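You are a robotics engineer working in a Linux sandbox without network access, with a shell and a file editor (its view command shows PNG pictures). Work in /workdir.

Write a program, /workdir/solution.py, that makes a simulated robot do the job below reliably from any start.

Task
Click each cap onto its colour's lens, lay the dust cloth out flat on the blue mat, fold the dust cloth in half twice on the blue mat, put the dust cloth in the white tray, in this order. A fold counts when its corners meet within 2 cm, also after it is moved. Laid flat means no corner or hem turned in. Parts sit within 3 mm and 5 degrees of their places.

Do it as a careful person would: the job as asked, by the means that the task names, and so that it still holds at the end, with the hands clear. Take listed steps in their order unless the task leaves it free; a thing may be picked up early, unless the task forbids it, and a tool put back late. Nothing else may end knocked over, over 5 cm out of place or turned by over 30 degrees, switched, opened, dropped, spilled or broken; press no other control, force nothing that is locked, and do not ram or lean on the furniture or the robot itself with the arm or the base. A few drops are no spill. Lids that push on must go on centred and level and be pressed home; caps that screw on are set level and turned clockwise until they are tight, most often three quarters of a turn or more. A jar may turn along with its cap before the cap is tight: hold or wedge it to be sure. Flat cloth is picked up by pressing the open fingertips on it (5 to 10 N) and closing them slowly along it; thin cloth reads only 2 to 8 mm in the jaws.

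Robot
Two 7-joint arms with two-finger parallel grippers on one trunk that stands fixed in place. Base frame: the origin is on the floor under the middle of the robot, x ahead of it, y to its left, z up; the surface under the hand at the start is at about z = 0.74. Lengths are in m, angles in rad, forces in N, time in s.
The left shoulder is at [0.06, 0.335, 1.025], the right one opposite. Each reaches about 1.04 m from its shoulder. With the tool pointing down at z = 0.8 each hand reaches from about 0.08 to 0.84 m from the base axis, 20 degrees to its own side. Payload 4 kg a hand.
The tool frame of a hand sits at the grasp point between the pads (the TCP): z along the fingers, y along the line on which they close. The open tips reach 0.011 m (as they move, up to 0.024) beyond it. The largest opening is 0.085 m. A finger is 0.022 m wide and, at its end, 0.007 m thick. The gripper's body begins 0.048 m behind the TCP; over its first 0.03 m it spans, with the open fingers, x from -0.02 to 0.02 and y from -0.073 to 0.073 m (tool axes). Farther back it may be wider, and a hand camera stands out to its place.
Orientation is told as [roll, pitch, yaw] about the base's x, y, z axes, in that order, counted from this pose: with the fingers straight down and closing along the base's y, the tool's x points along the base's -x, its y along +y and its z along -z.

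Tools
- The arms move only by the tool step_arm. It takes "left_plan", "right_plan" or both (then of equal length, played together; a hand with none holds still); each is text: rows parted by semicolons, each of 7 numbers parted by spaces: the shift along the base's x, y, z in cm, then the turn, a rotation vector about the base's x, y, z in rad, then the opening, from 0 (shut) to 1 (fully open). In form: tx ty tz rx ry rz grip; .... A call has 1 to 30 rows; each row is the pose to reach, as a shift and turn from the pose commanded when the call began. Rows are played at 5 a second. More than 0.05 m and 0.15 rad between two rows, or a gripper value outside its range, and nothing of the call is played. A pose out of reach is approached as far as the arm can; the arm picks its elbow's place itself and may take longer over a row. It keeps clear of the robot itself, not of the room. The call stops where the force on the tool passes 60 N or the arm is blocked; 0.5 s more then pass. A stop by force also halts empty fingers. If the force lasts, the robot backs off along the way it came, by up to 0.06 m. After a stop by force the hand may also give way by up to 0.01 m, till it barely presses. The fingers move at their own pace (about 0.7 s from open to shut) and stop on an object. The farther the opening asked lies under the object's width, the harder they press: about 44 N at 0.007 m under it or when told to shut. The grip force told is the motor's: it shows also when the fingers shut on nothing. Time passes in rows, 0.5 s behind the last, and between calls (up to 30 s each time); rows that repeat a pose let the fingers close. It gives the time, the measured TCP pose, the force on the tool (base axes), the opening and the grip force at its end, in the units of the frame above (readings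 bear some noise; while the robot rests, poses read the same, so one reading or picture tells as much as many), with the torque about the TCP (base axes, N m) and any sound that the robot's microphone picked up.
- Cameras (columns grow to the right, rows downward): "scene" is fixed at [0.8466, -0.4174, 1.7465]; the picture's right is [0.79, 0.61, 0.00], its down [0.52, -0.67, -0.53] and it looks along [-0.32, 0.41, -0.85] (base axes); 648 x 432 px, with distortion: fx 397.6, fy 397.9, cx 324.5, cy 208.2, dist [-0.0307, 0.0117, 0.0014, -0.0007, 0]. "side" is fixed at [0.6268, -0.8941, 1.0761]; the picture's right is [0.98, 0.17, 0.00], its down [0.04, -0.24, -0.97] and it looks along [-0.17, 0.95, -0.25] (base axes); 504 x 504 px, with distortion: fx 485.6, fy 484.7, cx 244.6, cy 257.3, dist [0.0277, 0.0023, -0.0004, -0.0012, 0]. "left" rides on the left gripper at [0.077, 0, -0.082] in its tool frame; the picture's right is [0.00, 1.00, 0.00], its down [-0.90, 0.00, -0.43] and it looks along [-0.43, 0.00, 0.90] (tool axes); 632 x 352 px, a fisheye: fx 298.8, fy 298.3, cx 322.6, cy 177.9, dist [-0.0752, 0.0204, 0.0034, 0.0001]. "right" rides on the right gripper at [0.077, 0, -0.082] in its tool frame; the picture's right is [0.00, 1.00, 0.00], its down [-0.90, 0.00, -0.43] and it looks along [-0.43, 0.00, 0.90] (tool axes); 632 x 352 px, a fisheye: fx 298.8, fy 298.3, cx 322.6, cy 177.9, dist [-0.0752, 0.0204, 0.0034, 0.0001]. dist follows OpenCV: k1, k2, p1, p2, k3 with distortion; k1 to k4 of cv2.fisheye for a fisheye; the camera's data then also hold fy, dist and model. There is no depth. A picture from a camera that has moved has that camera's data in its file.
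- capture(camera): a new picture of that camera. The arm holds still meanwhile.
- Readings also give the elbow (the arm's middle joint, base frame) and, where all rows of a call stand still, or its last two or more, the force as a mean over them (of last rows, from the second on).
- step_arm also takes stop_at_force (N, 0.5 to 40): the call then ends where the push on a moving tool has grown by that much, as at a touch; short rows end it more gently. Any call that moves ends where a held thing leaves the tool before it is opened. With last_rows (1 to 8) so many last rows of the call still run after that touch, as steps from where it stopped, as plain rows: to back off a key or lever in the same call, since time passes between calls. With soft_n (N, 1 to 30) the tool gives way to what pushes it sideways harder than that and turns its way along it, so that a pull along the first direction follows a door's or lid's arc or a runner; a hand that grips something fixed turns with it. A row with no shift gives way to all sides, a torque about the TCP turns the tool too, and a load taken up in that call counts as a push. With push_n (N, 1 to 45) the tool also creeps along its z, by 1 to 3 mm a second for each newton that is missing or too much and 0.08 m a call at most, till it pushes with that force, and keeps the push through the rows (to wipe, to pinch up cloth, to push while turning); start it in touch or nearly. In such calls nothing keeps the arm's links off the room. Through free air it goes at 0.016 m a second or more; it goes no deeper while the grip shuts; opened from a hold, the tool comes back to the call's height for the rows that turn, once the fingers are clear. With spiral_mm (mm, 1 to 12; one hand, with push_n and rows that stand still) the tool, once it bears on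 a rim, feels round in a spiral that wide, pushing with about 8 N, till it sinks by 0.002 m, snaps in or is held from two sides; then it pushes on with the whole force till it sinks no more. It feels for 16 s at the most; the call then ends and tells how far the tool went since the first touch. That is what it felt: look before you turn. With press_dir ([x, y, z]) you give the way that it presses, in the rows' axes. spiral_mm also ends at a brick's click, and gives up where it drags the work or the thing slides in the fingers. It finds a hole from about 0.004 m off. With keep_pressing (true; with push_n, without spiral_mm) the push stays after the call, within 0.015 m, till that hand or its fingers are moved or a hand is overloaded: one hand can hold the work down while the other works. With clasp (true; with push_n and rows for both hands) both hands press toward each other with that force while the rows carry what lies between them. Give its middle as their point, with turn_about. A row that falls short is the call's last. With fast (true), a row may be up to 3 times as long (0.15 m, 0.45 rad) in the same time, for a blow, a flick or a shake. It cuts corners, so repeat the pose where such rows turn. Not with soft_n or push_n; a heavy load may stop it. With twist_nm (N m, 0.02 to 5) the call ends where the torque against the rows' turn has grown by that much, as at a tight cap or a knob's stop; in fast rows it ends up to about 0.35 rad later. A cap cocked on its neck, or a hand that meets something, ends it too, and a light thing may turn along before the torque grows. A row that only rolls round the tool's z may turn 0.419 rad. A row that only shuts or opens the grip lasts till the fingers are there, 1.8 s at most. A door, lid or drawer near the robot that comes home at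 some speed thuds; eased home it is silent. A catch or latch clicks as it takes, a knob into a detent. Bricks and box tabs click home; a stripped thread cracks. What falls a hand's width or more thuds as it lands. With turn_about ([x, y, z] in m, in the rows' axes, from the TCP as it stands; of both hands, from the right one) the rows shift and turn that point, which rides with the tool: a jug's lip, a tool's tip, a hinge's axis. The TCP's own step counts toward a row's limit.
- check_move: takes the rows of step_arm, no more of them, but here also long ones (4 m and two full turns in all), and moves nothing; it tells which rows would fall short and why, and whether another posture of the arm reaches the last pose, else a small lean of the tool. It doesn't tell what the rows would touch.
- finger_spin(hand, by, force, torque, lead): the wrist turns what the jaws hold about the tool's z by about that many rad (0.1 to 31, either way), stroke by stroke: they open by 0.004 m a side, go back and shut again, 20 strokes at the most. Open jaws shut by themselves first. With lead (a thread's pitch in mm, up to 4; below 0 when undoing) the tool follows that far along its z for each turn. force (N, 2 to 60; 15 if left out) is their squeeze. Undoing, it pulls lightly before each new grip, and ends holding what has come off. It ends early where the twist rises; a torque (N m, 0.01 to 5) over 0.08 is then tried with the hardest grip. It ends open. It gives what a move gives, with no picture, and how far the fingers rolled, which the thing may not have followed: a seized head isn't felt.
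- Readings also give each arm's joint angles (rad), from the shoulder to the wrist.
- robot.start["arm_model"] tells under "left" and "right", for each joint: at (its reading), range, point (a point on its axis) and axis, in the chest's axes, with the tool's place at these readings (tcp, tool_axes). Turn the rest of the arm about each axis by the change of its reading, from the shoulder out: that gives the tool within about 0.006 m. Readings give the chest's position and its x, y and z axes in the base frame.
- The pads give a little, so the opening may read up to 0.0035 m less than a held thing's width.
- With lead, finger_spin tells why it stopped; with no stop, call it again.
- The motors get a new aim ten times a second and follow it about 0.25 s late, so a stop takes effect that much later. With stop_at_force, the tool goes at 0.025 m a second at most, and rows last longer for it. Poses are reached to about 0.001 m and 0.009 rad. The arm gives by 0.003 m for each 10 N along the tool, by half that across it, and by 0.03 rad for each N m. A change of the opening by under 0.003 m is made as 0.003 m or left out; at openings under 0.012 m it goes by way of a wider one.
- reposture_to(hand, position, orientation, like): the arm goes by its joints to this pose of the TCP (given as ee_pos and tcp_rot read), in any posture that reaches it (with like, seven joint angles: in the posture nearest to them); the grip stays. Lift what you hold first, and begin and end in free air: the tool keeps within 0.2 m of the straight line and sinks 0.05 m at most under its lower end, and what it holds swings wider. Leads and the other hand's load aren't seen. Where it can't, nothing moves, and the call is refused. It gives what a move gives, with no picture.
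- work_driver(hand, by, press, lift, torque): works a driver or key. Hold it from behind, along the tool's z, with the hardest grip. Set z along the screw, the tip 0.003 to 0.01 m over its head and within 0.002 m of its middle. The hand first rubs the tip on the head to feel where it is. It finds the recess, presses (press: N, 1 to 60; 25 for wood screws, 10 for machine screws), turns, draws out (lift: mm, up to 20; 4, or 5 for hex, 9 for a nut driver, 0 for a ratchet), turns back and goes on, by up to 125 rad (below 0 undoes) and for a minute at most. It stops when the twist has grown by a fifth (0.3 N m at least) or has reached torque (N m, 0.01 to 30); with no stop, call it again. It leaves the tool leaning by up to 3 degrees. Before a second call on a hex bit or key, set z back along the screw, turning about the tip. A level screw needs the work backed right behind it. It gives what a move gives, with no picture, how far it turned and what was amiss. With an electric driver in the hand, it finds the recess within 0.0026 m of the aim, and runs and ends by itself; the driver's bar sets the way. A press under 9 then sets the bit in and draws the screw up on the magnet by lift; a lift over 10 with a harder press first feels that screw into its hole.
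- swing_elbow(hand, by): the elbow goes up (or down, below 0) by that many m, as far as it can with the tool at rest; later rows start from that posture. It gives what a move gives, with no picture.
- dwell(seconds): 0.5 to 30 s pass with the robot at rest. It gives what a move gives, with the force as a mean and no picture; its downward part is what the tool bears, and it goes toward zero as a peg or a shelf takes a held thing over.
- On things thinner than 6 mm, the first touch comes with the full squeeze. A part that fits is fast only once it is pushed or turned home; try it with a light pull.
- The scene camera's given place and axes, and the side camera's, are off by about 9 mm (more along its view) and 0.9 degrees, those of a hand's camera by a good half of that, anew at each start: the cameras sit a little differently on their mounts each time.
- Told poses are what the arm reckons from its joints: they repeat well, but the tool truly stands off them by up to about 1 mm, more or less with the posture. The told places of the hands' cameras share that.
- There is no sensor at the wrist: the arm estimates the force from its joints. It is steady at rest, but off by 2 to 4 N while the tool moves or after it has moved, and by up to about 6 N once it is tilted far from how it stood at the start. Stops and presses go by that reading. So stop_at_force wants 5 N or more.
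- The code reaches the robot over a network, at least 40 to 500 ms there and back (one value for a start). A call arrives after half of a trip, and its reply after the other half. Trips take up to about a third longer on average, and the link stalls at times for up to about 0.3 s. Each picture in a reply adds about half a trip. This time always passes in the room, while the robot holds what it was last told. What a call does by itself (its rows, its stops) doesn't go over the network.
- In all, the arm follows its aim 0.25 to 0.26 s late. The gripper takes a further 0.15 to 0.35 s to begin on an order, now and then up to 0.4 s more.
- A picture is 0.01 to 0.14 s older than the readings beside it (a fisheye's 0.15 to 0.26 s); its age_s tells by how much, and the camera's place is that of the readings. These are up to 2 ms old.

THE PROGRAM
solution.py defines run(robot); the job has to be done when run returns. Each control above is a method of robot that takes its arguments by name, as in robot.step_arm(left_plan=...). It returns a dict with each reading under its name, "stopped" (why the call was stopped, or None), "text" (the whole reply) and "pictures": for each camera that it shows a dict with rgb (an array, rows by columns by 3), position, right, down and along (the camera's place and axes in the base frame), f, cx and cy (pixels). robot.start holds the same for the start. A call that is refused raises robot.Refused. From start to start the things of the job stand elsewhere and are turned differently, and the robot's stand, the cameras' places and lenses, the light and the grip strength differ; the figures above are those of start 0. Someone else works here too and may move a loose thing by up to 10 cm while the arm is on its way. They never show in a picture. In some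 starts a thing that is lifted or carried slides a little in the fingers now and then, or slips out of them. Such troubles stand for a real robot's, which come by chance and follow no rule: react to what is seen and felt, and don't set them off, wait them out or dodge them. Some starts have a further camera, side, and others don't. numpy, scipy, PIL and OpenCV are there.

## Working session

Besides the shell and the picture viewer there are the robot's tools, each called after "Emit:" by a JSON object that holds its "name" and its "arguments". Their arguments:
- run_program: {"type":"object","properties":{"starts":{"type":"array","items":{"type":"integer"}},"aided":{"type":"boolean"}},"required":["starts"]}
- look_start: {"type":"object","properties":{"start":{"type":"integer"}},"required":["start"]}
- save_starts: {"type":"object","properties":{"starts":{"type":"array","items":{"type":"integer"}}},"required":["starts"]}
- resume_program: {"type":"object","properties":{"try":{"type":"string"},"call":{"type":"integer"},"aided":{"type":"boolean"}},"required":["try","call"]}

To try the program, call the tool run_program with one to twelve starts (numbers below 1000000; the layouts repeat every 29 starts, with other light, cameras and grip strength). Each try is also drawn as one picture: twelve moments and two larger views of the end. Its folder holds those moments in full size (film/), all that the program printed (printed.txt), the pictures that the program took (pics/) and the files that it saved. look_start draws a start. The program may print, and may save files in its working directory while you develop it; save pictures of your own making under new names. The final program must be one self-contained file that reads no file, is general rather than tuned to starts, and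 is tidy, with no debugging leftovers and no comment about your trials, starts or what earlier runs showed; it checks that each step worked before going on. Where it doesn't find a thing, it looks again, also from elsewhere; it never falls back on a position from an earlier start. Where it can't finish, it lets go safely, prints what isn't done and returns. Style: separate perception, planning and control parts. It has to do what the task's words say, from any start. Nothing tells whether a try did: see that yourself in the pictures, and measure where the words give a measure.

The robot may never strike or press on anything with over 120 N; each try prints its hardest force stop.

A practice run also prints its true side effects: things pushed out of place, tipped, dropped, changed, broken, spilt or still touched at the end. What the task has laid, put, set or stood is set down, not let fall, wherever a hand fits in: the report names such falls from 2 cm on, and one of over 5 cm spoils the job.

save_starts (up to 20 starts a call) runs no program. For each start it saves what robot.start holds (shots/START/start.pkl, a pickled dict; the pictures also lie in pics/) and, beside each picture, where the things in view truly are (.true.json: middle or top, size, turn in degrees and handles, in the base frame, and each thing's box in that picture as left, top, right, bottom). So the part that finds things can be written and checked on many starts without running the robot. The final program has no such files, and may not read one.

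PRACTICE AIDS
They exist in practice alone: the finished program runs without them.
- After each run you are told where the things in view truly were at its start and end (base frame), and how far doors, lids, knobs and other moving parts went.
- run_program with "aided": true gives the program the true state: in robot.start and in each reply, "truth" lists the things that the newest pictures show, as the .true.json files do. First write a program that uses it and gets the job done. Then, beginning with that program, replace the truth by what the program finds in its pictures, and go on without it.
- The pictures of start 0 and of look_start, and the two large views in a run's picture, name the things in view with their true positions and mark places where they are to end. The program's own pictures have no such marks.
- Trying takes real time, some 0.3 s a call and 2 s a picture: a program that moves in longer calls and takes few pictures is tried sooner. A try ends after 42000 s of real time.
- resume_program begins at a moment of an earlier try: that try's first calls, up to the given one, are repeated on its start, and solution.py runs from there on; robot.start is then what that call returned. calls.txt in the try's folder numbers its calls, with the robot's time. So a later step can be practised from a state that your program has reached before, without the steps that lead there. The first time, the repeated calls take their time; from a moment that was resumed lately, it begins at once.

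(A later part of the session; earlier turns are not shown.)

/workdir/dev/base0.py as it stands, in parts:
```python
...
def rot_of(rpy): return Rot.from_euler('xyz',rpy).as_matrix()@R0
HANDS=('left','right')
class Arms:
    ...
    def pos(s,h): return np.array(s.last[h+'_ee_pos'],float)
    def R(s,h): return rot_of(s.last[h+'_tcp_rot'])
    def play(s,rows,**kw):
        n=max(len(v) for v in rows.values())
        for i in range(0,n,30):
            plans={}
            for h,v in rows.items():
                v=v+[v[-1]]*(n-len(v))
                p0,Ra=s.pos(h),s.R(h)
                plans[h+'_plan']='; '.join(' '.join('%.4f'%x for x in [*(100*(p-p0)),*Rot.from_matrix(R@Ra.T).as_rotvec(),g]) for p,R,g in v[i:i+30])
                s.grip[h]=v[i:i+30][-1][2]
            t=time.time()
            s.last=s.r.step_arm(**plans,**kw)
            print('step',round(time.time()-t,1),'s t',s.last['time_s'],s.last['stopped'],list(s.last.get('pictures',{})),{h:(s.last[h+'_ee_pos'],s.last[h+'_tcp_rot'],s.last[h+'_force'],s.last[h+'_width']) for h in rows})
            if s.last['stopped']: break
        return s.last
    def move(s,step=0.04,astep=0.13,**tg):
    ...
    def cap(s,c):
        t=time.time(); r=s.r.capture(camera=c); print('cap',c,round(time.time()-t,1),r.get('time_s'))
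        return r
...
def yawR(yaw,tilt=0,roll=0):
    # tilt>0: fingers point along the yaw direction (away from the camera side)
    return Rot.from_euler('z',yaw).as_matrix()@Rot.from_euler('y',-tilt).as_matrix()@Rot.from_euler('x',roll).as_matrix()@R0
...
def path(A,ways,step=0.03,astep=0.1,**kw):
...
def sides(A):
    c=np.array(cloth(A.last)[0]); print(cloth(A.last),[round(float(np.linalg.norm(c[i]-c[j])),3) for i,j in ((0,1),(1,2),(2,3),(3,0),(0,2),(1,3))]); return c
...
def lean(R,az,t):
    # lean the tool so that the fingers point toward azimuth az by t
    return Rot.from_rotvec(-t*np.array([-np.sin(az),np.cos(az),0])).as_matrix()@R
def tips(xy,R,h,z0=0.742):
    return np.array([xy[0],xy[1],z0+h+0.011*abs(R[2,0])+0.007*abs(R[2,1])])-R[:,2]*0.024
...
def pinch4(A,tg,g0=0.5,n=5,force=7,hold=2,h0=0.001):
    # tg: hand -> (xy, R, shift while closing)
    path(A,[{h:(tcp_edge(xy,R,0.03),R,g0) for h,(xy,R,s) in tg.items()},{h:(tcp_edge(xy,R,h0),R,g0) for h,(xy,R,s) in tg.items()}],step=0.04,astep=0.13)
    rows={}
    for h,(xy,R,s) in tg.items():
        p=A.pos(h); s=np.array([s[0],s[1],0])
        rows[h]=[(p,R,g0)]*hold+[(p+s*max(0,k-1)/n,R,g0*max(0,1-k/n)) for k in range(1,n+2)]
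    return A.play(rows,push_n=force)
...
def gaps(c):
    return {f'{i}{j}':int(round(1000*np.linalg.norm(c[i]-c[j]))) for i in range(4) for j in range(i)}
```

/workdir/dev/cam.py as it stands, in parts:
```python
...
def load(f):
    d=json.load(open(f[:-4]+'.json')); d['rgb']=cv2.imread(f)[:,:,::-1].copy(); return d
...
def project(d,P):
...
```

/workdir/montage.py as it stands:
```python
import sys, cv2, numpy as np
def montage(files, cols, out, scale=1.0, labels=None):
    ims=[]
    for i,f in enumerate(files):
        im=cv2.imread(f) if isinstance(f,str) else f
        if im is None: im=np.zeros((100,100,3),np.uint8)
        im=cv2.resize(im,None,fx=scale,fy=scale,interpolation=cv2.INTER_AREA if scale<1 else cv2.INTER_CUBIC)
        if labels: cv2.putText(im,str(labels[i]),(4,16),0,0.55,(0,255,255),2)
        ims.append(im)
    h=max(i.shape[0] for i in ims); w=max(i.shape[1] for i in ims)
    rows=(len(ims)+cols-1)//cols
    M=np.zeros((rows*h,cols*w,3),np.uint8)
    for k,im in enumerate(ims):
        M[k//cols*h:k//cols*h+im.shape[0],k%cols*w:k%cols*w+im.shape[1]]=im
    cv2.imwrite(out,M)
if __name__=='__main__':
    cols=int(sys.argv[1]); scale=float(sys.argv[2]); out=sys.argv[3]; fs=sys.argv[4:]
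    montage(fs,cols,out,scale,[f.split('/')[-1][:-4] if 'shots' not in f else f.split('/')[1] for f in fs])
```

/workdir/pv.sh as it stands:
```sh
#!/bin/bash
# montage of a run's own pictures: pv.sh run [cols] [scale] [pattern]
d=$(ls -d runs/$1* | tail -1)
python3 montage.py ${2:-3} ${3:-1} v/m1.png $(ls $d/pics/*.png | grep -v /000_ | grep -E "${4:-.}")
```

View /workdir/v/m1.png

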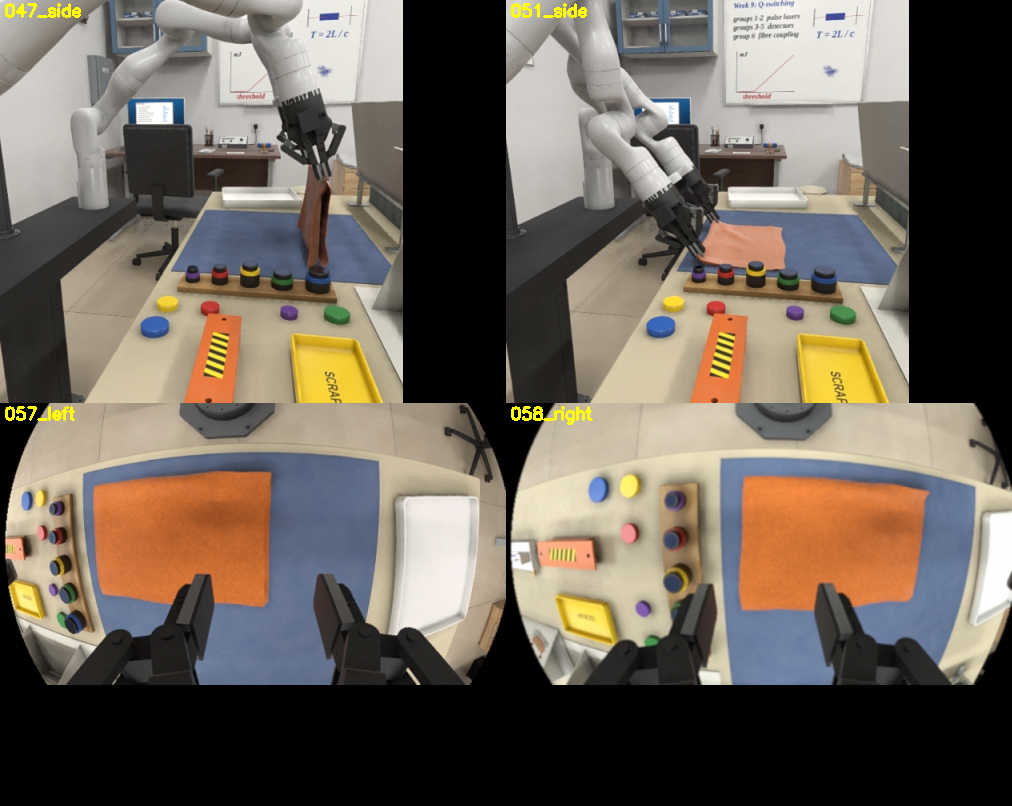

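```bash
cd /workdir; cat > dev/layouts.py <<'E'
import json,numpy as np,glob
def things(s):
    T={}
    for f in glob.glob(f'shots/{s}/pics/*.true.json'):
        for t in json.load(open(f))['things']: T[t['name']]=t
    return T
if __name__=='__main__':
  for s in range(29):
    T=things(s); t=T['white tray']; m=T['blue mat']
    x,y,_=t['top']
    a=np.array([x-0.08,y+0.07,0.92])-[0.06,-0.335,1.025]; b=np.array([x-0.08,y-0.075,0.76])-[0.06,-0.335,1.025]
    print(s,t['top'],t['yaw'],m['top'][1],'start %.3f end %.3f'%(np.linalg.norm(a),np.linalg.norm(b)))
E
python3 dev/layouts.py; python3 - <<'E'
import pickle
d=pickle.load(open('/workdir/shots/0/start.pkl','rb'))
print(d.keys()); 
import pprint; pprint.pprint(d['arm_model'],width=200)
E
```

```text
0 [0.618, 0.49, 0.744] -83.0 0.09 start 1.020 end 0.928
1 [0.643, 0.329, 0.744] -85.0 -0.06 start 0.896 end 0.819
2 [0.658, 0.339, 0.744] -93.0 -0.06 start 0.913 end 0.835
3 [0.673, 0.436, 0.744] -91.0 0.04 start 1.001 end 0.916
4 [0.59, 0.328, 0.744] -94.0 -0.06 start 0.866 end 0.786
dict_keys(['stopped', 'text', 'time_s', 'left_ee_pos', 'left_tcp_rot', 'left_force', 'left_ft_torque', 'left_width', 'left_grip_force', 'left_joint angles', 'left_elbow', 'right_ee_pos', 'right_tcp_rot', 'right_force', 'right_ft_torque', 'right_width', 'right_grip_force', 'right_joint angles', 'right_elbow', 'chest position', 'chest axes', 'pictures', 'arm_model'])
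{'left': {'at': [0.00576, 0.562, -0.6648, 1.28264, 0.34034, 1.4097, 2.49285],
          'axis': [[0.0, 0.0, -1.0], [0.0058, 1.0, 0.0], [0.5329, -0.0031, 0.8462], [0.5265, 0.784, -0.3287], [0.7866, -0.596, -0.1616], [0.604, 0.797, 0.0007], [-0.0005, 0.0014, -1.0]],
          'point': [[0.06, 0.33, -0.1284], [0.06, 0.3354, 0.0], [0.1722, 0.3411, 0.178], [0.2809, 0.3354, 0.3581], [0.4415, 0.2062, 0.3265], [0.5247, 0.143, 0.3094], [0.5245, 0.143, 0.142]],
          'range': [[-3.05433, 3.05433], [-2.19911, 2.19911], [-3.05433, 3.05433], [0.03491, 2.53073], [-3.05433, 3.05433], [-2.04204, 2.04204], [-3.05433, 3.05433]],
          'slides': [False, False, False, False, False, False, False],
          'tcp': [0.5244, 0.1432, -0.0001],
          'tool_axes': [[-1.0, -0.0002, 0.0005], [-0.0002, 1.0, 0.0014], [-0.0005, 0.0014, -1.0]]},
 'right': {'at': [-0.55048, 0.47613, -1.1102, 1.47864, 0.42691, 1.44827, 2.57436],
           'axis': [[0.0, 0.0, 1.0], [0.5232, 0.8522, 0.0], [-0.3906, 0.2397, -0.8888], [-0.446, 0.7953, 0.4105], [-0.8379, -0.5323, 0.121], [-0.5363, 0.844, -0.0005], [-0.0013, -0.0002, 1.0]],
           'point': [[0.06, -0.33, -0.1284],
                     [0.0572, -0.3346, 0.0],
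                     [0.136, -0.3905, 0.187],
                     [0.2153, -0.4358, 0.3766],
                     [0.3871, -0.3198, 0.354],
                     [0.4758, -0.2633, 0.3412],
                     [0.4759, -0.2631, 0.1737]],
           'range': [[-3.05433, 3.05433], [-2.19911, 2.19911], [-3.05433, 3.05433], [0.03491, 2.53073], [-3.05433, 3.05433], [-2.04204, 2.04204], [-3.05433, 3.05433]],
           'slides': [False, False, False, False, False, False, False],
           'tcp': [0.4761, -0.2631, 0.0317],
           'tool_axes': [[-1.0, 0.0012, -0.0013], [0.0012, 1.0, 0.0002], [0.0013, 0.0002, -1.0]]}}Traceback (most recent call last):
  File "/workdir/dev/layouts.py", line 10, in <module>
    x,y,_=t['top']
          ~^^^^^^^
KeyError: 'top'
```

```bash
cd /workdir; sed -i "s/x,y,_=t\['top'\]/t['top']=t.get('top') or t.get('centre'); x,y,_=t['top']/" dev/layouts.py; python3 dev/layouts.py; python3 - <<'E'
import sys; sys.path.insert(0,'/workdir/dev')
import os; os.chdir('/workdir')
from layouts import things
print(things(5)['white tray'])
E
```

```text
0 [0.618, 0.49, 0.744] -83.0 0.09 start 1.020 end 0.928
1 [0.643, 0.329, 0.744] -85.0 -0.06 start 0.896 end 0.819
2 [0.658, 0.339, 0.744] -93.0 -0.06 start 0.913 end 0.835
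3 [0.673, 0.436, 0.744] -91.0 0.04 start 1.001 end 0.916
4 [0.59, 0.328, 0.744] -94.0 -0.06 start 0.866 end 0.786
5 [0.597, 0.33, 0.755] -93.0 -0.06 start 0.872 end 0.792
6 [0.72, 0.288, 0.744] -89.0 -0.11 start 0.910 end 0.841
7 [0.675, 0.291, 0.744] -87.0 -0.11 start 0.884 end 0.812
8 [0.592, 0.49, 0.744] -88.0 0.09 start 1.008 end 0.915
9 [0.581, 0.329, 0.744] -91.0 -0.06 start 0.863 end 0.782
10 [0.602, 0.39, 0.744] -89.0 -0.01 start 0.925 end 0.840
11 [0.603, 0.418, 0.755] -91.0 0.04 start 0.950 end 0.863
12 [0.64, 0.403, 0.744] -91.0 -0.01 start 0.956 end 0.872
13 [0.646, 0.384, 0.744] -96.0 -0.01 start 0.943 end 0.861
14 [0.654, 0.273, 0.744] -86.0 -0.11 start 0.857 end 0.786
15 [0.623, 0.428, 0.744] -96.0 0.04 start 0.969 end 0.881
16 [0.58, 0.315, 0.755] -90.0 -0.06 start 0.850 end 0.771
17 [0.649, 0.485, 0.744] -91.0 0.09 start 1.031 end 0.940
18 [0.613, 0.477, 0.755] -92.0 0.09 start 1.006 end 0.915
19 [0.661, 0.414, 0.755] -90.0 0.04 start 0.976 end 0.892
20 [0.613, 0.445, 0.744] -89.0 0.04 start 0.978 end 0.889
21 [0.629, 0.379, 0.744] -88.0 -0.01 start 0.930 end 0.847
22 [0.582, 0.48, 0.744] -90.0 0.09 start 0.995 end 0.902
23 [0.698, 0.343, 0.744] -88.0 -0.06 start 0.939 end 0.863
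24 [0.649, 0.489, 0.755] -89.0 0.09 start 1.034 end 0.944
25 [0.684, 0.352, 0.744] -89.0 -0.06 start 0.938 end 0.861
26 [0.68, 0.485, 0.744] -87.0 0.09 start 1.046 end 0.958
27 [0.662, 0.487, 0.755] -97.0 0.09 start 1.039 end 0.949
28 [0.69, 0.333, 0.744] -93.0 -0.06 start 0.926 end 0.851
{'name': 'white tray', 'centre': [0.597, 0.33, 0.755], 'size': [0.215, 0.265, 0.03], 'yaw': -93.0, 'tilt': 0, 'foot_top_z': [0.74, 0.77], 'box': [405, 48, 549, 217]}
```

```bash
cd /workdir; cat dev/base0.py > solution.py; cat >> solution.py <<'E'
def run(robot):
    A=Arms(robot); A.grip={'left':0.6,'right':0.6}
    c=sides(A)
    ym=c[:,1].mean()
    xs={'right':0.478+0.022,'left':0.668-0.022}
    RB={'right':yawR(0,0.2),'left':yawR(np.pi-0.01,0.2)}
    path(A,[{'left':([0.66,0.18,0.95],yawR(np.pi/2,0),0.6),'right':([0.50,-0.1,0.92],RB['right'],0.6)},
            {'left':([0.68,0.10,0.90],RB['left'],0.6),'right':([0.48,-0.02,0.88],RB['right'],0.6)}],step=0.045,astep=0.145)
    pinch4(A,{h:((xs[h],ym),RB[h],(0,0)) for h in HANDS},g0=0.55)
    sides(A); A.cap('side')
    def at(y,z,g=0,t=0):
        o={}
        for h in HANDS:
            RR=lean(RB[h],np.pi/2,t); o[h]=(tips([xs[h],y],RR,z),RR,g)
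        return o
    path(A,[at(ym,0.15),at(0.24,0.15)],step=0.025)
    sides(A); A.cap('side');A.cap('scene')
    path(A,[at(0.18,0.10,0,0.2),at(0.08,0.03,0,0.5),at(0.04,0.01,0,0.6)],step=0.025)
    sides(A); A.cap('side')
    path(A,[at(0.04,0.012,0.3,0.6),at(0.01,0.05,0.3,0.6)])
    path(A,[{'left':([0.68,0.12,0.95],yawR(np.pi-0.01,-0.1),0.6),'right':([0.48,-0.05,0.93],yawR(0,0),0.6)}],step=0.045,astep=0.145)
    c=sides(A); print('GAP',gaps(c)); A.cap('left'); A.cap('right'); A.cap('side')
E
```

```text
(no output)
```

Emit:
{"name": "resume_program", "arguments": {"try": "012_start0", "call": 44, "aided": true}}

```text
start 0: the program ran to its end; ended at 115 s after 14 calls; force stops 0; side effects: none; picture: runs/014_start0/film.png
truly, at the start (base frame, m): purple lens cap middle [0.678, -0.304, 0.746], turned -99.0 degrees; red lens cap middle [0.549, -0.31, 0.746], turned -93.0 degrees; yellow lens cap middle [0.474, -0.306, 0.746], turned -72.0 degrees; green lens cap middle [0.754, -0.298, 0.746], turned -80.0 degrees; blue lens cap middle [0.472, -0.378, 0.746], turned 99.0 degrees; dust cloth middle [0.632, 0.123, 0.751], its own corners [[0.472, -0.053, 0.743], [0.631, -0.012, 0.743], [0.796, 0.29, 0.761], [0.654, 0.249, 0.743]], 39% lying open; blue mat top [0.675, 0.09, 0.742], turned -90.0 degrees; white tray top [0.618, 0.49, 0.744], turned -83.0 degrees; chamber cover middle [0.58, -0.47, 0.757], turned -90.0 degrees; scrap tray middle [0.72, -0.47, 0.751], turned -90.0 degrees
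truly, at the end (base frame, m): purple lens cap middle [0.678, -0.304, 0.746], turned -99.0 degrees; red lens cap middle [0.549, -0.31, 0.746], turned -93.0 degrees; yellow lens cap middle [0.474, -0.306, 0.746], turned -72.0 degrees; green lens cap middle [0.754, -0.298, 0.746], turned -80.0 degrees; blue lens cap middle [0.472, -0.378, 0.746], turned 99.0 degrees; dust cloth middle [0.591, 0.136, 0.755], its own corners [[0.685, 0.114, 0.743], [0.683, 0.178, 0.743], [0.684, 0.136, 0.743], [0.665, 0.111, 0.743]], 21% lying open; blue mat top [0.675, 0.09, 0.742], turned -90.0 degrees; white tray top [0.618, 0.49, 0.744], turned -83.0 degrees; white tray middle [0.618, 0.49, 0.755], turned -83.0 degrees
([[0.668, -0.132, 0.744], [0.671, 0.164, 0.744], [0.665, 0.17, 0.743], [0.667, -0.126, 0.743]], 0.54, 0.758) [0.296, 0.009, 0.296, 0.006, 0.302, 0.29]
step 4.9 s t 92.5 None [] {'left': ([0.6777, 0.105, 0.902], [0.012, -0.185, 3.04], [-0.1, 0.1, 1.9], 0.0515), 'right': ([0.4806, -0.02, 0.8796], [-0.005, -0.199, 0.0], [1.1, 0.1, 1.4], 0.0515)}
step 3.1 s t 94.4 None [] {'left': ([0.6403, 0.0182, 0.769], [-0.002, -0.201, 3.131], [1.2, -1.2, 1.7], 0.0463), 'right': ([0.5056, 0.0192, 0.7683], [-0.002, -0.203, 0.0], [-0.9, 0.6, 1.5], 0.0463)}
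step 74.7 s t 103.2 None [] {'left': ([0.6395, 0.0183, 0.7692], [0.002, -0.195, 3.129], [-2.1, -1.7, 7.2], 0.0031), 'right': ([0.5085, 0.0188, 0.7694], [0.005, -0.211, -0.004], [3.0, -0.5, 7.3], 0.0036)}
([[0.663, -0.11, 0.743], [0.663, 0.147, 0.745], [0.656, 0.161, 0.743], [0.651, -0.112, 0.743]], 0.44, 0.768) [0.257, 0.016, 0.273, 0.012, 0.271, 0.259]
cap side 3.7 None
step 20.3 s t 105.6 None [] {'left': ([0.6416, 0.018, 0.8746], [0.005, -0.218, 3.127], [-11.6, -1.1, 2.0], 0.0031), 'right': ([0.5012, 0.0173, 0.8896], [0.002, -0.205, -0.005], [9.8, -0.5, -0.4], 0.0031)}
([[0.655, -0.036, 0.743], [0.658, 0.055, 0.745], [0.656, 0.07, 0.743], [0.637, -0.038, 0.743]], 0.17, 0.885) [0.091, 0.015, 0.11, 0.018, 0.106, 0.095]
cap side 3.3 None
cap scene 4.5 None
step 33.6 s t 109.8 None [] {'left': ([0.6466, 0.1118, 0.8237], [-0.387, -0.201, -3.073], [-18.1, -1.9, 0.0], 0.0031), 'right': ([0.5029, 0.1024, 0.824], [0.407, -0.202, -0.082], [16.5, 1.5, 0.7], 0.0031)}
([[0.674, 0.116, 0.743], [0.67, 0.181, 0.743], [0.672, 0.139, 0.743], [0.654, 0.113, 0.743]], 0.16, 0.818) [0.065, 0.042, 0.032, 0.02, 0.023, 0.07]
cap side 3.8 None
step 12.4 s t 111.7 None [] {'left': ([0.655, 0.1132, 0.8266], [-0.388, -0.169, -3.074], [-0.9, -0.3, 0.5], 0.0252), 'right': ([0.4876, 0.0873, 0.8095], [0.456, -0.168, -0.073], [1.2, -0.3, 0.2], 0.0252)}
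step 2.3 s t 114.0 None [] {'left': ([0.68, 0.1194, 0.9507], [0.0, 0.103, 3.131], [-1.4, -1.2, 0.7], 0.0512), 'right': ([0.4791, -0.0505, 0.9307], [0.002, 0.0, 0.0], [0.1, 0.0, 1.1], 0.0515)}
([[0.685, 0.114, 0.743], [0.683, 0.178, 0.743], [0.684, 0.136, 0.743], [0.665, 0.111, 0.743]], 0.21, 0.783) [0.064, 0.042, 0.031, 0.02, 0.022, 0.069]
GAP {'10': 64, '20': 22, '21': 42, '30': 20, '31': 69, '32': 31}
cap left 1.9 None
cap right 1.5 None
cap side 1.1 None
```

```bash
cd /workdir; ls runs/014_start0/pics; ./pv.sh 014 3 0.62
```

```text
057_side.json
057_side.png
063_side.json
063_side.png
065_side.json
065_side.png
066_scene.json
066_scene.png
068_side.json
068_side.png
072_left.json
072_left.png
073_right.json
073_right.png
074_side.json
074_side.png
```

View /workdir/v/m1.png

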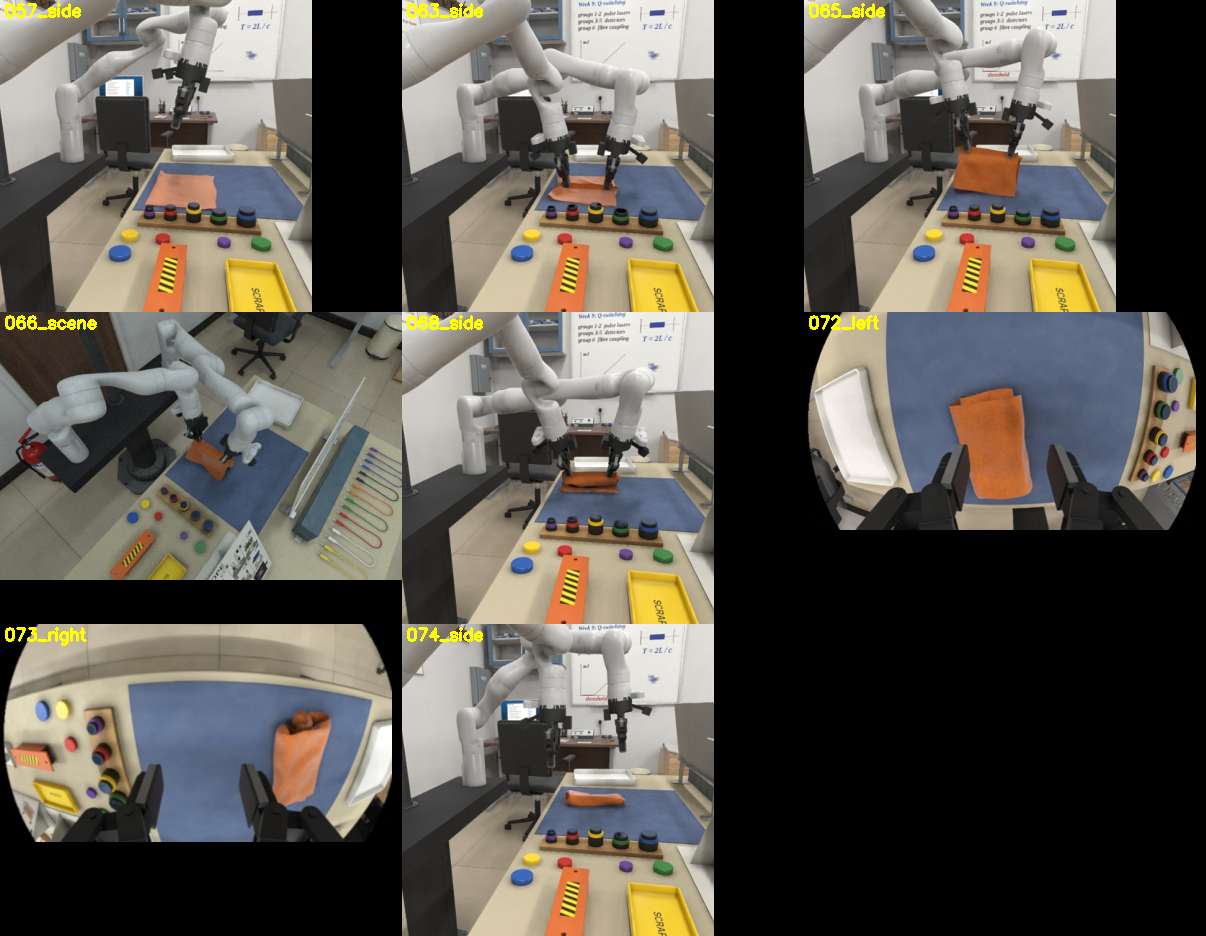

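```bash
cd /workdir; tail -16 runs/014_start0/calls.txt; python3 - <<'E'
s=open('/workdir/dev/base0.py').read()
s=s.replace("""            if s.last['stopped']: break
        return s.last""","""            if 'short' in s.last['text'] or s.last['stopped']: print('   TEXT',s.last['text'].split('time_s')[0][:600])
            if s.last['stopped']: break
        return s.last
    def check(s,rows):
        plans={}
        for h,v in rows.items():
            p0,Ra=s.pos(h),s.R(h)
            plans[h+'_plan']='; '.join(' '.join('%.4f'%x for x in [*(100*(p-p0)),*Rot.from_matrix(R@Ra.T).as_rotvec(),g]) for p,R,g in v)
        r=s.r.check_move(**plans); print('CHECK',r['text']); return r""")
open('/workdir/dev/base0.py','w').write(s)
E
cat dev/base0.py > solution.py; cat >> solution.py <<'E'
def run(robot):
    A=Arms(robot); A.grip={'left':0,'right':0}
    print(robot.start['text'])
    P={h:A.pos(h) for h in HANDS}; RB={h:A.R(h) for h in HANDS}
    r=A.check({h:[(P[h]+d,RB[h],0) for d in ([0,0,0.05],[0,0,0.1],[0,0,0.15],[0,0.1,0.15],[0,0.2,0.15])] for h in HANDS})
    print({k:v for k,v in r.items() if k not in('text','truth')})
    r=A.play({h:[(P[h]+[0,0,0.025*k],RB[h],0) for k in range(1,7)] for h in HANDS})
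    print(r['text'])
    print(robot.swing_elbow(hand='left',by=0.1)['text'])
E
```

```text
43 86.7 s capture
44 87.1 s capture
45 92.5 s step_arm
46 94.4 s step_arm
47 103.2 s step_arm
48 103.5 s capture
49 105.6 s step_arm
50 105.9 s capture
51 106.3 s capture
52 109.8 s step_arm
53 110.0 s capture
54 111.7 s step_arm
55 114.0 s step_arm
56 114.2 s capture
57 114.6 s capture
58 115.1 s capture
```

Emit:
{"name": "resume_program", "arguments": {"try": "014_start0", "call": 47, "aided": true}}

```text
start 0: the program ran to its end; ended at 108 s after 3 calls; force stops 0; side effects: lc cloth is still touched; picture: runs/015_start0/film.png
truly, at the start (base frame, m): purple lens cap middle [0.678, -0.304, 0.746], turned -99.0 degrees; red lens cap middle [0.549, -0.31, 0.746], turned -93.0 degrees; yellow lens cap middle [0.474, -0.306, 0.746], turned -72.0 degrees; green lens cap middle [0.754, -0.298, 0.746], turned -80.0 degrees; blue lens cap middle [0.472, -0.378, 0.746], turned 99.0 degrees; dust cloth middle [0.632, 0.123, 0.751], its own corners [[0.472, -0.053, 0.743], [0.631, -0.012, 0.743], [0.796, 0.29, 0.761], [0.654, 0.249, 0.743]], 39% lying open; blue mat top [0.675, 0.09, 0.742], turned -90.0 degrees; white tray top [0.618, 0.49, 0.744], turned -83.0 degrees; chamber cover middle [0.58, -0.47, 0.757], turned -90.0 degrees; scrap tray middle [0.72, -0.47, 0.751], turned -90.0 degrees
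truly, at the end (base frame, m): purple lens cap middle [0.678, -0.304, 0.746], turned -99.0 degrees; red lens cap middle [0.549, -0.31, 0.746], turned -93.0 degrees; yellow lens cap middle [0.474, -0.306, 0.746], turned -72.0 degrees; green lens cap middle [0.754, -0.298, 0.746], turned -80.0 degrees; blue lens cap middle [0.472, -0.378, 0.746], turned 99.0 degrees; dust cloth middle [0.57, 0.019, 0.838], its own corners [[0.661, 0.009, 0.774], [0.665, 0.032, 0.775], [0.664, 0.028, 0.76], [0.631, 0.029, 0.767]], 12% lying open; blue mat top [0.675, 0.09, 0.742], turned -90.0 degrees; white tray top [0.618, 0.49, 0.744], turned -83.0 degrees
.548]
left_elbow: [0.443, 0.1911, 1.13]
right_ee_pos: [0.5088, 0.0191, 0.7694]
right_tcp_rot: [0.005, -0.211, -0.004]
right_force: [3.0, -0.5, 7.3]
right_mean force: [2.21, -0.8, 7.47]
right_ft_torque: [0.17, -0.18, -0.05]
right_width: 0.0036
right_grip_force: 15.4
right_joint angles: [0.251, 1.052, -0.897, 1.569, 1.19, 0.983, 1.557]
right_elbow: [0.4131, -0.248, 1.2379]
left joints allow a turn about the tool's z of: [3.665, -2.618]
right joints allow a turn about the tool's z of: [6.283, -1.571]
chest position: [-0.0001, 0.0002, 1.0249]
chest axes: [[1.0, 0.0, 0.0002], [0.0, 1.0, 0.0], [-0.0002, 0.0, 1.0]]
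CHECK every row is in reach
{'stopped': None, 'every row is in reach': '', 'pictures': {}}
step 29.9 s t 107.1 None [] {'left': ([0.638, 0.0195, 0.915], [0.009, -0.197, 3.131], [-1.2, -0.7, 0.5], 0.0031), 'right': ([0.5063, 0.0191, 0.9153], [0.004, -0.208, -0.003], [1.6, 0.4, 1.1], 0.0031)}
time_s: 107.1
left_ee_pos: [0.638, 0.0195, 0.915]
left_tcp_rot: [0.009, -0.197, 3.131]
left_force: [-1.2, -0.7, 0.5]
left_ft_torque: [0.18, -0.09, -0.12]
left_width: 0.0031
left_grip_force: 18.2
left_joint angles: [0.45, 1.314, -1.012, 0.019, 0.908, 1.988, -0.489]
left_elbow: [0.4289, 0.161, 1.1371]
right_ee_pos: [0.5063, 0.0191, 0.9153]
right_tcp_rot: [0.004, -0.208, -0.003]
right_force: [1.6, 0.4, 1.1]
right_ft_torque: [0.0, -0.19, -0.02]
right_width: 0.0031
right_grip_force: 14.7
right_joint angles: [0.199, 0.862, -1.058, 1.436, 0.974, 1.237, 1.756]
right_elbow: [0.372, -0.2759, 1.303]
left joints allow a turn about the tool's z of: [1.745, -1.745]
right joints allow a turn about the tool's z of: [6.283, -1.396]
chest position: [0.0001, 0.0002, 1.0249]
chest axes: [[1.0, 0.0, 0.0], [0.0, 1.0, 0.0], [0.0, 0.0, 1.0]]
time_s: 108.2
left_ee_pos: [0.6374, 0.0194, 0.914]
left_tcp_rot: [0.007, -0.197, 3.131]
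left_force: [-0.9, -0.7, 0.5]
left_ft_torque: [0.16, -0.1, -0.15]
left_width: 0.0031
left_grip_force: 18.6
left_joint angles: [0.45, 1.316, -1.012, 0.019, 0.908, 1.99, -0.49]
left_elbow: [0.4291, 0.1608, 1.1359]
left hand out of reach, approached as far as the arm can: row 1
right_ee_pos: [0.5064, 0.019, 0.915]
right_tcp_rot: [0.004, -0.208, -0.003]
right_force: [1.5, 0.4, 1.2]
right_ft_torque: [0.0, -0.17, -0.02]
right_width: 0.0031
right_grip_force: 15.0
right_joint angles: [0.199, 0.864, -1.058, 1.436, 0.974, 1.237, 1.756]
right_elbow: [0.372, -0.276, 1.3022]
chest position: [0.0001, 0.0002, 1.0249]
chest axes: [[1.0, 0.0, 0.0], [0.0, 1.0, 0.0], [0.0, 0.0, 1.0]]
```

```bash
cd /workdir; cat > /tmp/ov.py <<'E'
import sys; sys.path.insert(0,'dev')
from cam import *; from base0 import *
d=load('runs/014_start0/pics/063_side.png')
S=[(0,0,0.01,0.016),(0,0.03,-0.04,0.022),(0,-0.03,-0.04,0.022),(0,0.04,-0.07,0.022),(0,-0.04,-0.07,0.022),(0,0,-0.11,0.043),(0,0,-0.16,0.045),(0,0,-0.21,0.045),(0,0,-0.26,0.046),(0,0,-0.309,0.055),(0.085,0,-0.095,0.028),(0.055,0,-0.135,0.022),(-0.055,0,-0.15,0.026),(0.06,0,-0.19,0.025)]
im=cv2.resize(d['rgb'][:,:,::-1],None,fx=4,fy=4,interpolation=cv2.INTER_CUBIC)
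im0=im.copy()
for p,r in (([0.6395,0.0183,0.7692],[0.002,-0.195,3.129]),([0.5085,0.0188,0.7694],[0.005,-0.211,-0.004])):
    R=rot_of(r)
    for s in S:
        P=np.array(p)+R@s[:3]; uv=project(d,P)*4+1.5
        rr=4*d['f']*s[3]/np.dot(P-d['position'],d['along'])
        cv2.circle(im,tuple(int(a) for a in uv),int(rr),(0,255,0),1)
cv2.imwrite('v/m1.png',im[500:1350,750:1800])
E
python3 /tmp/ov.py
```

```text
(no output)
```

View /workdir/v/m1.png

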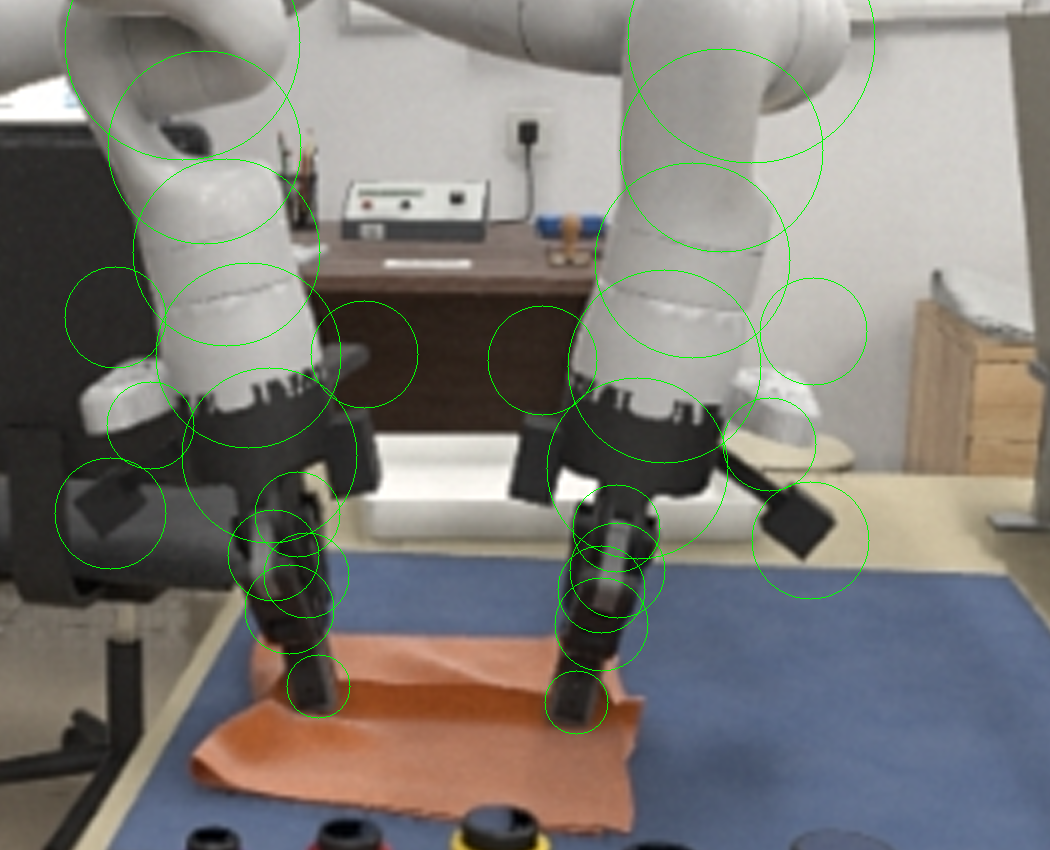

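```bash
mkdir -p /workdir/src; cd /workdir; cat > src/00_head.py <<'E'
"""Caps the lenses, spreads the dust cloth, folds it twice and puts it in the tray."""
from collections import namedtuple

import cv2
import numpy as np
from scipy import ndimage, optimize
from scipy.spatial.transform import Rotation

HANDS = ("left", "right")
UP = np.array([0.0, 0.0, 1.0])
TABLE_Z = 0.74
MAT_Z = 0.742

Pose = namedtuple("Pose", "p R grip")


class Trouble(Exception):
    """A step did not go as planned."""


def unit(v):
    v = np.asarray(v, float)
    return v / np.linalg.norm(v)


def heading(angle):
    return np.array([np.cos(angle), np.sin(angle)])


def azimuth(v):
    return float(np.arctan2(v[1], v[0]))


def wrap(angle, period=2 * np.pi):
    return (angle + period / 2) % period - period / 2


def point(xy, z):
    return np.array([xy[0], xy[1], z], float)


def turn(vector):
    return Rotation.from_rotvec(vector).as_matrix()


def turn_between(first, second):
    return Rotation.from_matrix(second @ first.T).as_rotvec()

E
cat > src/20_kin.py <<'E'

# ---------------------------------------------------------------------------
# Planning: hand poses
# ---------------------------------------------------------------------------

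TOOL_DOWN = np.diag([-1.0, 1.0, -1.0])
SHOULDER = {"left": np.array([0.06, 0.335, 1.025]), "right": np.array([0.06, -0.335, 1.025])}
WRIST_BACK = 0.309
WRIST_REACH = 0.718
TIP_AHEAD = 0.024
FINGER_HALF_WIDTH = 0.011
FULL_OPENING = 0.085
# Balls (x, y, z, radius) in the tool frame that enclose a hand, its camera and its wrist.
HAND_BALLS = np.array([
    [0, 0, 0.008, 0.016], [0, 0.035, -0.035, 0.022], [0, -0.035, -0.035, 0.022],
    [0, 0.045, -0.07, 0.022], [0, -0.045, -0.07, 0.022], [0, 0, -0.11, 0.042],
    [0, 0, -0.16, 0.042], [0, 0, -0.21, 0.042], [0, 0, -0.26, 0.046], [0, 0, -0.309, 0.058],
    [0.085, 0, -0.098, 0.024], [0.058, 0.03, -0.155, 0.025], [0.058, -0.03, -0.155, 0.025],
    [-0.04, 0, -0.11, 0.026]])


def tool(yaw, tilt=0.0):
    """Tool axes at a yaw; a positive tilt points the fingers away from the camera's side."""
    return turn(yaw * UP) @ turn([0, -tilt, 0]) @ TOOL_DOWN


def leaned(R, toward, angle):
    """The axes R leaned so that the fingers point toward an azimuth."""
    return turn(angle * np.array([np.sin(toward), -np.cos(toward), 0])) @ R


def wrist_distance(hand, tcp, R):
    return np.linalg.norm(tcp - WRIST_BACK * R[:, 2] - SHOULDER[hand])


def in_reach(hand, tips, R, limit=WRIST_REACH):
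    """R, leaned about the fingertips as little as the arm's reach demands."""
    axis = unit(np.cross(R[:, 2], tips - SHOULDER[hand]))
    for angle in np.arange(0, 1.6, 0.01):
        leaning = turn(angle * axis) @ R
        if wrist_distance(hand, tips - TIP_AHEAD * leaning[:, 2], leaning) <= limit:
            return leaning
    return leaning


def tips_of(pose):
    return pose.p + TIP_AHEAD * pose.R[:, 2]


def tips_at(hand, xy, height, R, grip=0.0, floor=MAT_Z, limit=WRIST_REACH):
    """The pose with the shut fingertips over xy, their lowest edge at a height over the floor."""
    R = in_reach(hand, point(xy, floor + height), R, limit)
    edge = FINGER_HALF_WIDTH * abs(R[2, 0]) + 0.007 * abs(R[2, 1])
    return Pose(point(xy, floor + height + edge) - TIP_AHEAD * R[:, 2], R, grip)


def balls(pose):
    return pose.p + HAND_BALLS[:, :3] @ pose.R.T


def hand_gap(first, second):
    """The clearance between two hands."""
    apart = np.linalg.norm(balls(first)[:, None] - balls(second)[None], axis=2)
    return float((apart - HAND_BALLS[:, 3, None] - HAND_BALLS[None, :, 3]).min())


def between(first, second, share):
    rotation = turn(share * turn_between(first.R, second.R)) @ first.R
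    return Pose(first.p + share * (second.p - first.p), rotation, second.grip)

E
cat > src/30_arms.py <<'E'

# ---------------------------------------------------------------------------
# Control: the arms
# ---------------------------------------------------------------------------

class Arms:
    """Plays absolute poses on the robot and keeps its newest readings."""

    def __init__(self, robot):
        self.robot = robot
        self.reading = robot.start
        self.grip = {hand: min(1.0, robot.start[hand + "_width"] / FULL_OPENING) for hand in HANDS}

    def pose(self, hand):
        R = Rotation.from_euler("xyz", self.reading[hand + "_tcp_rot"]).as_matrix() @ TOOL_DOWN
        return Pose(np.array(self.reading[hand + "_ee_pos"], float), R, self.grip[hand])

    def width(self, hand):
        return self.reading[hand + "_width"]

    def force(self, hand):
        return np.array(self.reading[hand + "_force"], float)

    def play(self, rows, **options):
        """Plays rows of poses (a list for each hand); tells why they were stopped, if they were."""
        count = max(len(poses) for poses in rows.values())
        for first in range(0, count, 30):
            plans = {}
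            for hand, poses in rows.items():
                part = (poses + poses[-1:] * (count - len(poses)))[first:first + 30]
                now = self.pose(hand)
                plans[hand + "_plan"] = "; ".join(
                    " ".join("%.4f" % value for value in
                             [*(100 * (pose.p - now.p)), *turn_between(now.R, pose.R), pose.grip])
                    for pose in part)
                self.grip[hand] = part[-1].grip
            self.reading = self.robot.step_arm(**plans, **options)
            log_step(self, rows, options)  # DEV
            if self.reading["stopped"]:
                return self.reading["stopped"]
            if "out of reach" in self.reading["text"]:
                return "out of reach"
        return None

    def follow(self, ways, step=0.045, swing=0.14, **options):
        """Moves through waypoints, each a dict of poses by hand."""
        now = {hand: self.pose(hand) for way in ways for hand in way}
        rows = {hand: [] for hand in now}
        for way in ways:
            goal = {**now, **way}
            count = int(np.ceil(max(
                max(np.linalg.norm(goal[hand].p - now[hand].p) / step,
                    np.linalg.norm(turn_between(now[hand].R, goal[hand].R)) / swing, 1) for hand in now)))
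            for hand in now:
                rows[hand] += [between(now[hand], goal[hand], k / count) for k in range(1, count + 1)]
            now = goal
        return self.play(rows, **options)

    def picture(self, camera):
        return View(self.robot.capture(camera=camera)["pictures"][camera])

E
cat > src/10_see.py <<'E'

class View:
    def __init__(self, picture):
        self.picture = picture
E
cat > src/90_dev.py <<'E'

import time as _time
_T=[_time.time()]
def log_step(A,rows,options):
    r=A.reading; t=_time.time()
    gap=min(hand_gap(rows.get('left',[A.pose('left')])[min(k,len(rows.get('left',[0]))-1)],rows.get('right',[A.pose('right')])[min(k,len(rows.get('right',[0]))-1)]) for k in range(max(len(v) for v in rows.values())))
    print('  step %.0fs t=%.1f gap %.3f'%(t-_T[0],r['time_s'],gap),r['stopped'] or '',options or '',' | '.join('%s %s %s F%s w%.4f'%(h[0],r[h+'_ee_pos'],r[h+'_tcp_rot'],r[h+'_force'],r[h+'_width']) for h in rows))
    _T[0]=t
    for l in r['text'].split('\n'):
        if l.split(':')[0] not in r and not l.startswith(('left_','right_')) or 'reach' in l or 'sound' in l: print('     TEXT',l[:300])
def truth(r):
    return {t['name']:t for t in (r.get('truth') or [])}
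def true_corners(A):
    c=truth(A.reading).get('dust cloth')
    if not c: return None
    k=np.array(c['own_corners'])
    print('  CLOTH',c['own_corners'],c['lies_open'],c['top_z'],{f'{i}{j}':int(round(1000*np.linalg.norm(k[i]-k[j]))) for i in range(4) for j in range(i)})
    return k
def pinch(A,tg,g0=0.55,force=7,n=10,shift=None):
    A.follow([{h:tips_at(h,xy,0.035,R,g0) for h,(xy,R) in tg.items()},{h:tips_at(h,xy,0.002,R,g0) for h,(xy,R) in tg.items()}])
    rows={}
    for h in tg:
        p=A.pose(h); s=shift[h] if shift else np.zeros(3)
        rows[h]=[p]*2+[Pose(p.p+s*k/n,p.R,g0*(1-k/n)) for k in range(1,n+1)]+[Pose(p.p+s,p.R,0)]
    return A.play(rows,push_n=force)
E
cat > mk.sh <<'E'
#!/bin/bash
# mk.sh exp.py : library + experiment -> solution.py
cd /workdir; cat src/[0-8]*.py src/90_dev.py $1 > solution.py; python3 -m py_compile solution.py
E
chmod +x mk.sh; mkdir -p exp; cat > exp/f2.py <<'E'
def run(robot):
    A=Arms(robot); A.grip={'left':0.6,'right':0.6}
    c=true_corners(A)
    ym=c[:,1].mean()
    xs={'right':0.478+0.018,'left':0.668-0.018}
    RB={'right':tool(0,0.15),'left':tool(np.pi-0.01,0)}
    A.follow([{'left':Pose(np.array([0.66,0.18,0.95]),tool(np.pi/2,0),0.6),'right':Pose(np.array([0.50,-0.1,0.92]),RB['right'],0.6)},
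            {'left':tips_at('left',[0.66,0.06],0.1,RB['left'],0.6),'right':tips_at('right',[0.48,-0.02],0.1,RB['right'],0.6)}])
    pinch(A,{h:((xs[h],ym),RB[h]) for h in HANDS},shift={'left':np.array([-0.002,0,0]),'right':np.array([0.002,0,0])})
    true_corners(A); A.picture('side')
    xs={h:tips_of(A.pose(h))[0] for h in HANDS}; xs['right']+=0.003
    def at(y,z,g=0,t=0):
        return {h:tips_at(h,[xs[h],y],z,leaned(RB[h],-np.pi/2,t),g) for h in HANDS}
    A.follow([at(ym,0.15),at(ym-0.10,0.15)],step=0.025)
    true_corners(A); A.picture('side')
    A.follow([at(ym-0.05,0.10,0,0.2),at(ym+0.05,0.03,0,0.5),at(ym+0.09,0.01,0,0.6)],step=0.025)
    true_corners(A); A.picture('side')
    A.follow([at(ym+0.09,0.012,0.3,0.6),at(ym+0.12,0.05,0.3,0.6)],step=0.03)
    A.follow([{'left':tips_at('left',[0.66,0.12],0.17,RB['left'],0.6),'right':tips_at('right',[0.47,0.0],0.17,RB['right'],0.6)}])
    true_corners(A); A.picture('left'); A.picture('right'); A.picture('side')
E
./mk.sh exp/f2.py
```

```text
(no output)
```

Emit:
{"name": "resume_program", "arguments": {"try": "012_start0", "call": 44, "aided": true}}

```text
start 0: the program ran to its end; ended at 118 s after 13 calls; force stops 0; side effects: none; picture: runs/016_start0/film.png
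truly, at the start (base frame, m): purple lens cap middle [0.678, -0.304, 0.746], turned -99.0 degrees; red lens cap middle [0.549, -0.31, 0.746], turned -93.0 degrees; yellow lens cap middle [0.474, -0.306, 0.746], turned -72.0 degrees; green lens cap middle [0.754, -0.298, 0.746], turned -80.0 degrees; blue lens cap middle [0.472, -0.378, 0.746], turned 99.0 degrees; dust cloth middle [0.632, 0.123, 0.751], its own corners [[0.472, -0.053, 0.743], [0.631, -0.012, 0.743], [0.796, 0.29, 0.761], [0.654, 0.249, 0.743]], 39% lying open; blue mat top [0.675, 0.09, 0.742], turned -90.0 degrees; white tray top [0.618, 0.49, 0.744], turned -83.0 degrees; chamber cover middle [0.58, -0.47, 0.757], turned -90.0 degrees; scrap tray middle [0.72, -0.47, 0.751], turned -90.0 degrees
truly, at the end (base frame, m): purple lens cap middle [0.678, -0.304, 0.746], turned -99.0 degrees; red lens cap middle [0.549, -0.31, 0.746], turned -93.0 degrees; yellow lens cap middle [0.474, -0.306, 0.746], turned -72.0 degrees; green lens cap middle [0.754, -0.298, 0.746], turned -80.0 degrees; blue lens cap middle [0.472, -0.378, 0.746], turned 99.0 degrees; dust cloth middle [0.548, 0.031, 0.752], its own corners [[0.675, -0.016, 0.743], [0.663, -0.018, 0.743], [0.538, 0.053, 0.743], [0.509, -0.107, 0.743]], 35% lying open; blue mat top [0.675, 0.09, 0.742], turned -90.0 degrees; white tray top [0.618, 0.49, 0.744], turned -83.0 degrees; white tray middle [0.618, 0.49, 0.755], turned -83.0 degrees
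  CLOTH [[0.668, -0.132, 0.744], [0.671, 0.164, 0.744], [0.665, 0.17, 0.743], [0.667, -0.126, 0.743]] 0.54 0.758 {'10': 296, '20': 302, '21': 9, '30': 6, '31': 290, '32': 296}
  step 6s t=92.9 gap 0.093   l [0.6593, 0.0599, 0.8649] [0.004, 0.0, 3.129] F[-0.6, -0.2, 0.6] w0.0512 | r [0.4768, -0.0202, 0.867] [0.0, -0.154, 0.002] F[0.9, -1.0, -1.1] w0.0515
  step 3s t=94.5 gap 0.043   l [0.6503, 0.0192, 0.7687] [0.003, 0.0, 3.128] F[0.7, -1.9, 1.3] w0.0463 | r [0.4921, 0.0184, 0.7692] [-0.004, -0.147, 0.002] F[-0.2, 0.5, 1.1] w0.0463
  step 59s t=104.7 gap 0.039  {'push_n': 7} l [0.6497, 0.0185, 0.7682] [-0.002, 0.009, 3.133] F[0.1, -1.3, 6.3] w0.0029 | r [0.4954, 0.0208, 0.769] [0.0, -0.152, -0.005] F[-0.3, 0.3, 7.3] w0.0039
  CLOTH [[0.671, -0.109, 0.743], [0.67, 0.147, 0.745], [0.661, 0.164, 0.743], [0.665, -0.122, 0.743]] 0.44 0.778 {'10': 256, '20': 273, '21': 19, '30': 14, '31': 269, '32': 286}
  step 23s t=107.8 gap 0.026   l [0.6467, -0.079, 0.913] [0.06, 0.075, 3.135] F[-0.9, -0.6, -0.1] w0.0029 | r [0.4973, -0.0833, 0.913] [-0.003, -0.145, 0.006] F[0.5, 1.4, -0.5] w0.0021
  CLOTH [[0.669, -0.095, 0.764], [0.65, -0.079, 0.758], [0.539, 0.037, 0.743], [0.596, -0.121, 0.743]] 0.2 0.91 {'10': 26, '20': 186, '21': 161, '30': 80, '31': 70, '32': 168}
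  step 29s t=112.0 gap 0.030   l [0.6498, 0.1222, 0.7751] [0.597, 0.01, 3.129] F[0.2, -1.2, 2.9] w0.0029 | r [0.4972, 0.1211, 0.7776] [-0.546, -0.171, 0.114] F[0.6, 0.4, -0.9] w0.0021
  CLOTH [[0.674, -0.015, 0.743], [0.663, -0.018, 0.743], [0.538, 0.053, 0.743], [0.508, -0.107, 0.743]] 0.34 0.795 {'10': 11, '20': 152, '21': 144, '30': 190, '31': 179, '32': 163}
  step 12s t=114.0 gap 0.044   l [0.6503, 0.1515, 0.8161] [0.602, 0.005, 3.14] F[-0.8, -1.5, 2.7] w0.0260 | r [0.4961, 0.1484, 0.818] [-0.492, -0.215, 0.143] F[-0.6, -0.1, 0.3] w0.0252
  step 3s t=116.9 gap 0.062   l [0.6599, 0.1221, 0.936] [0.0, -0.005, 3.129] F[-0.4, -1.5, 0.4] w0.0507 | r [0.4663, 0.0002, 0.9373] [0.005, -0.155, -0.002] F[0.7, 0.4, -0.6] w0.0512
  CLOTH [[0.675, -0.016, 0.743], [0.663, -0.018, 0.743], [0.538, 0.053, 0.743], [0.509, -0.107, 0.743]] 0.35 0.791 {'10': 12, '20': 153, '21': 144, '30': 189, '31': 178, '32': 163}
```

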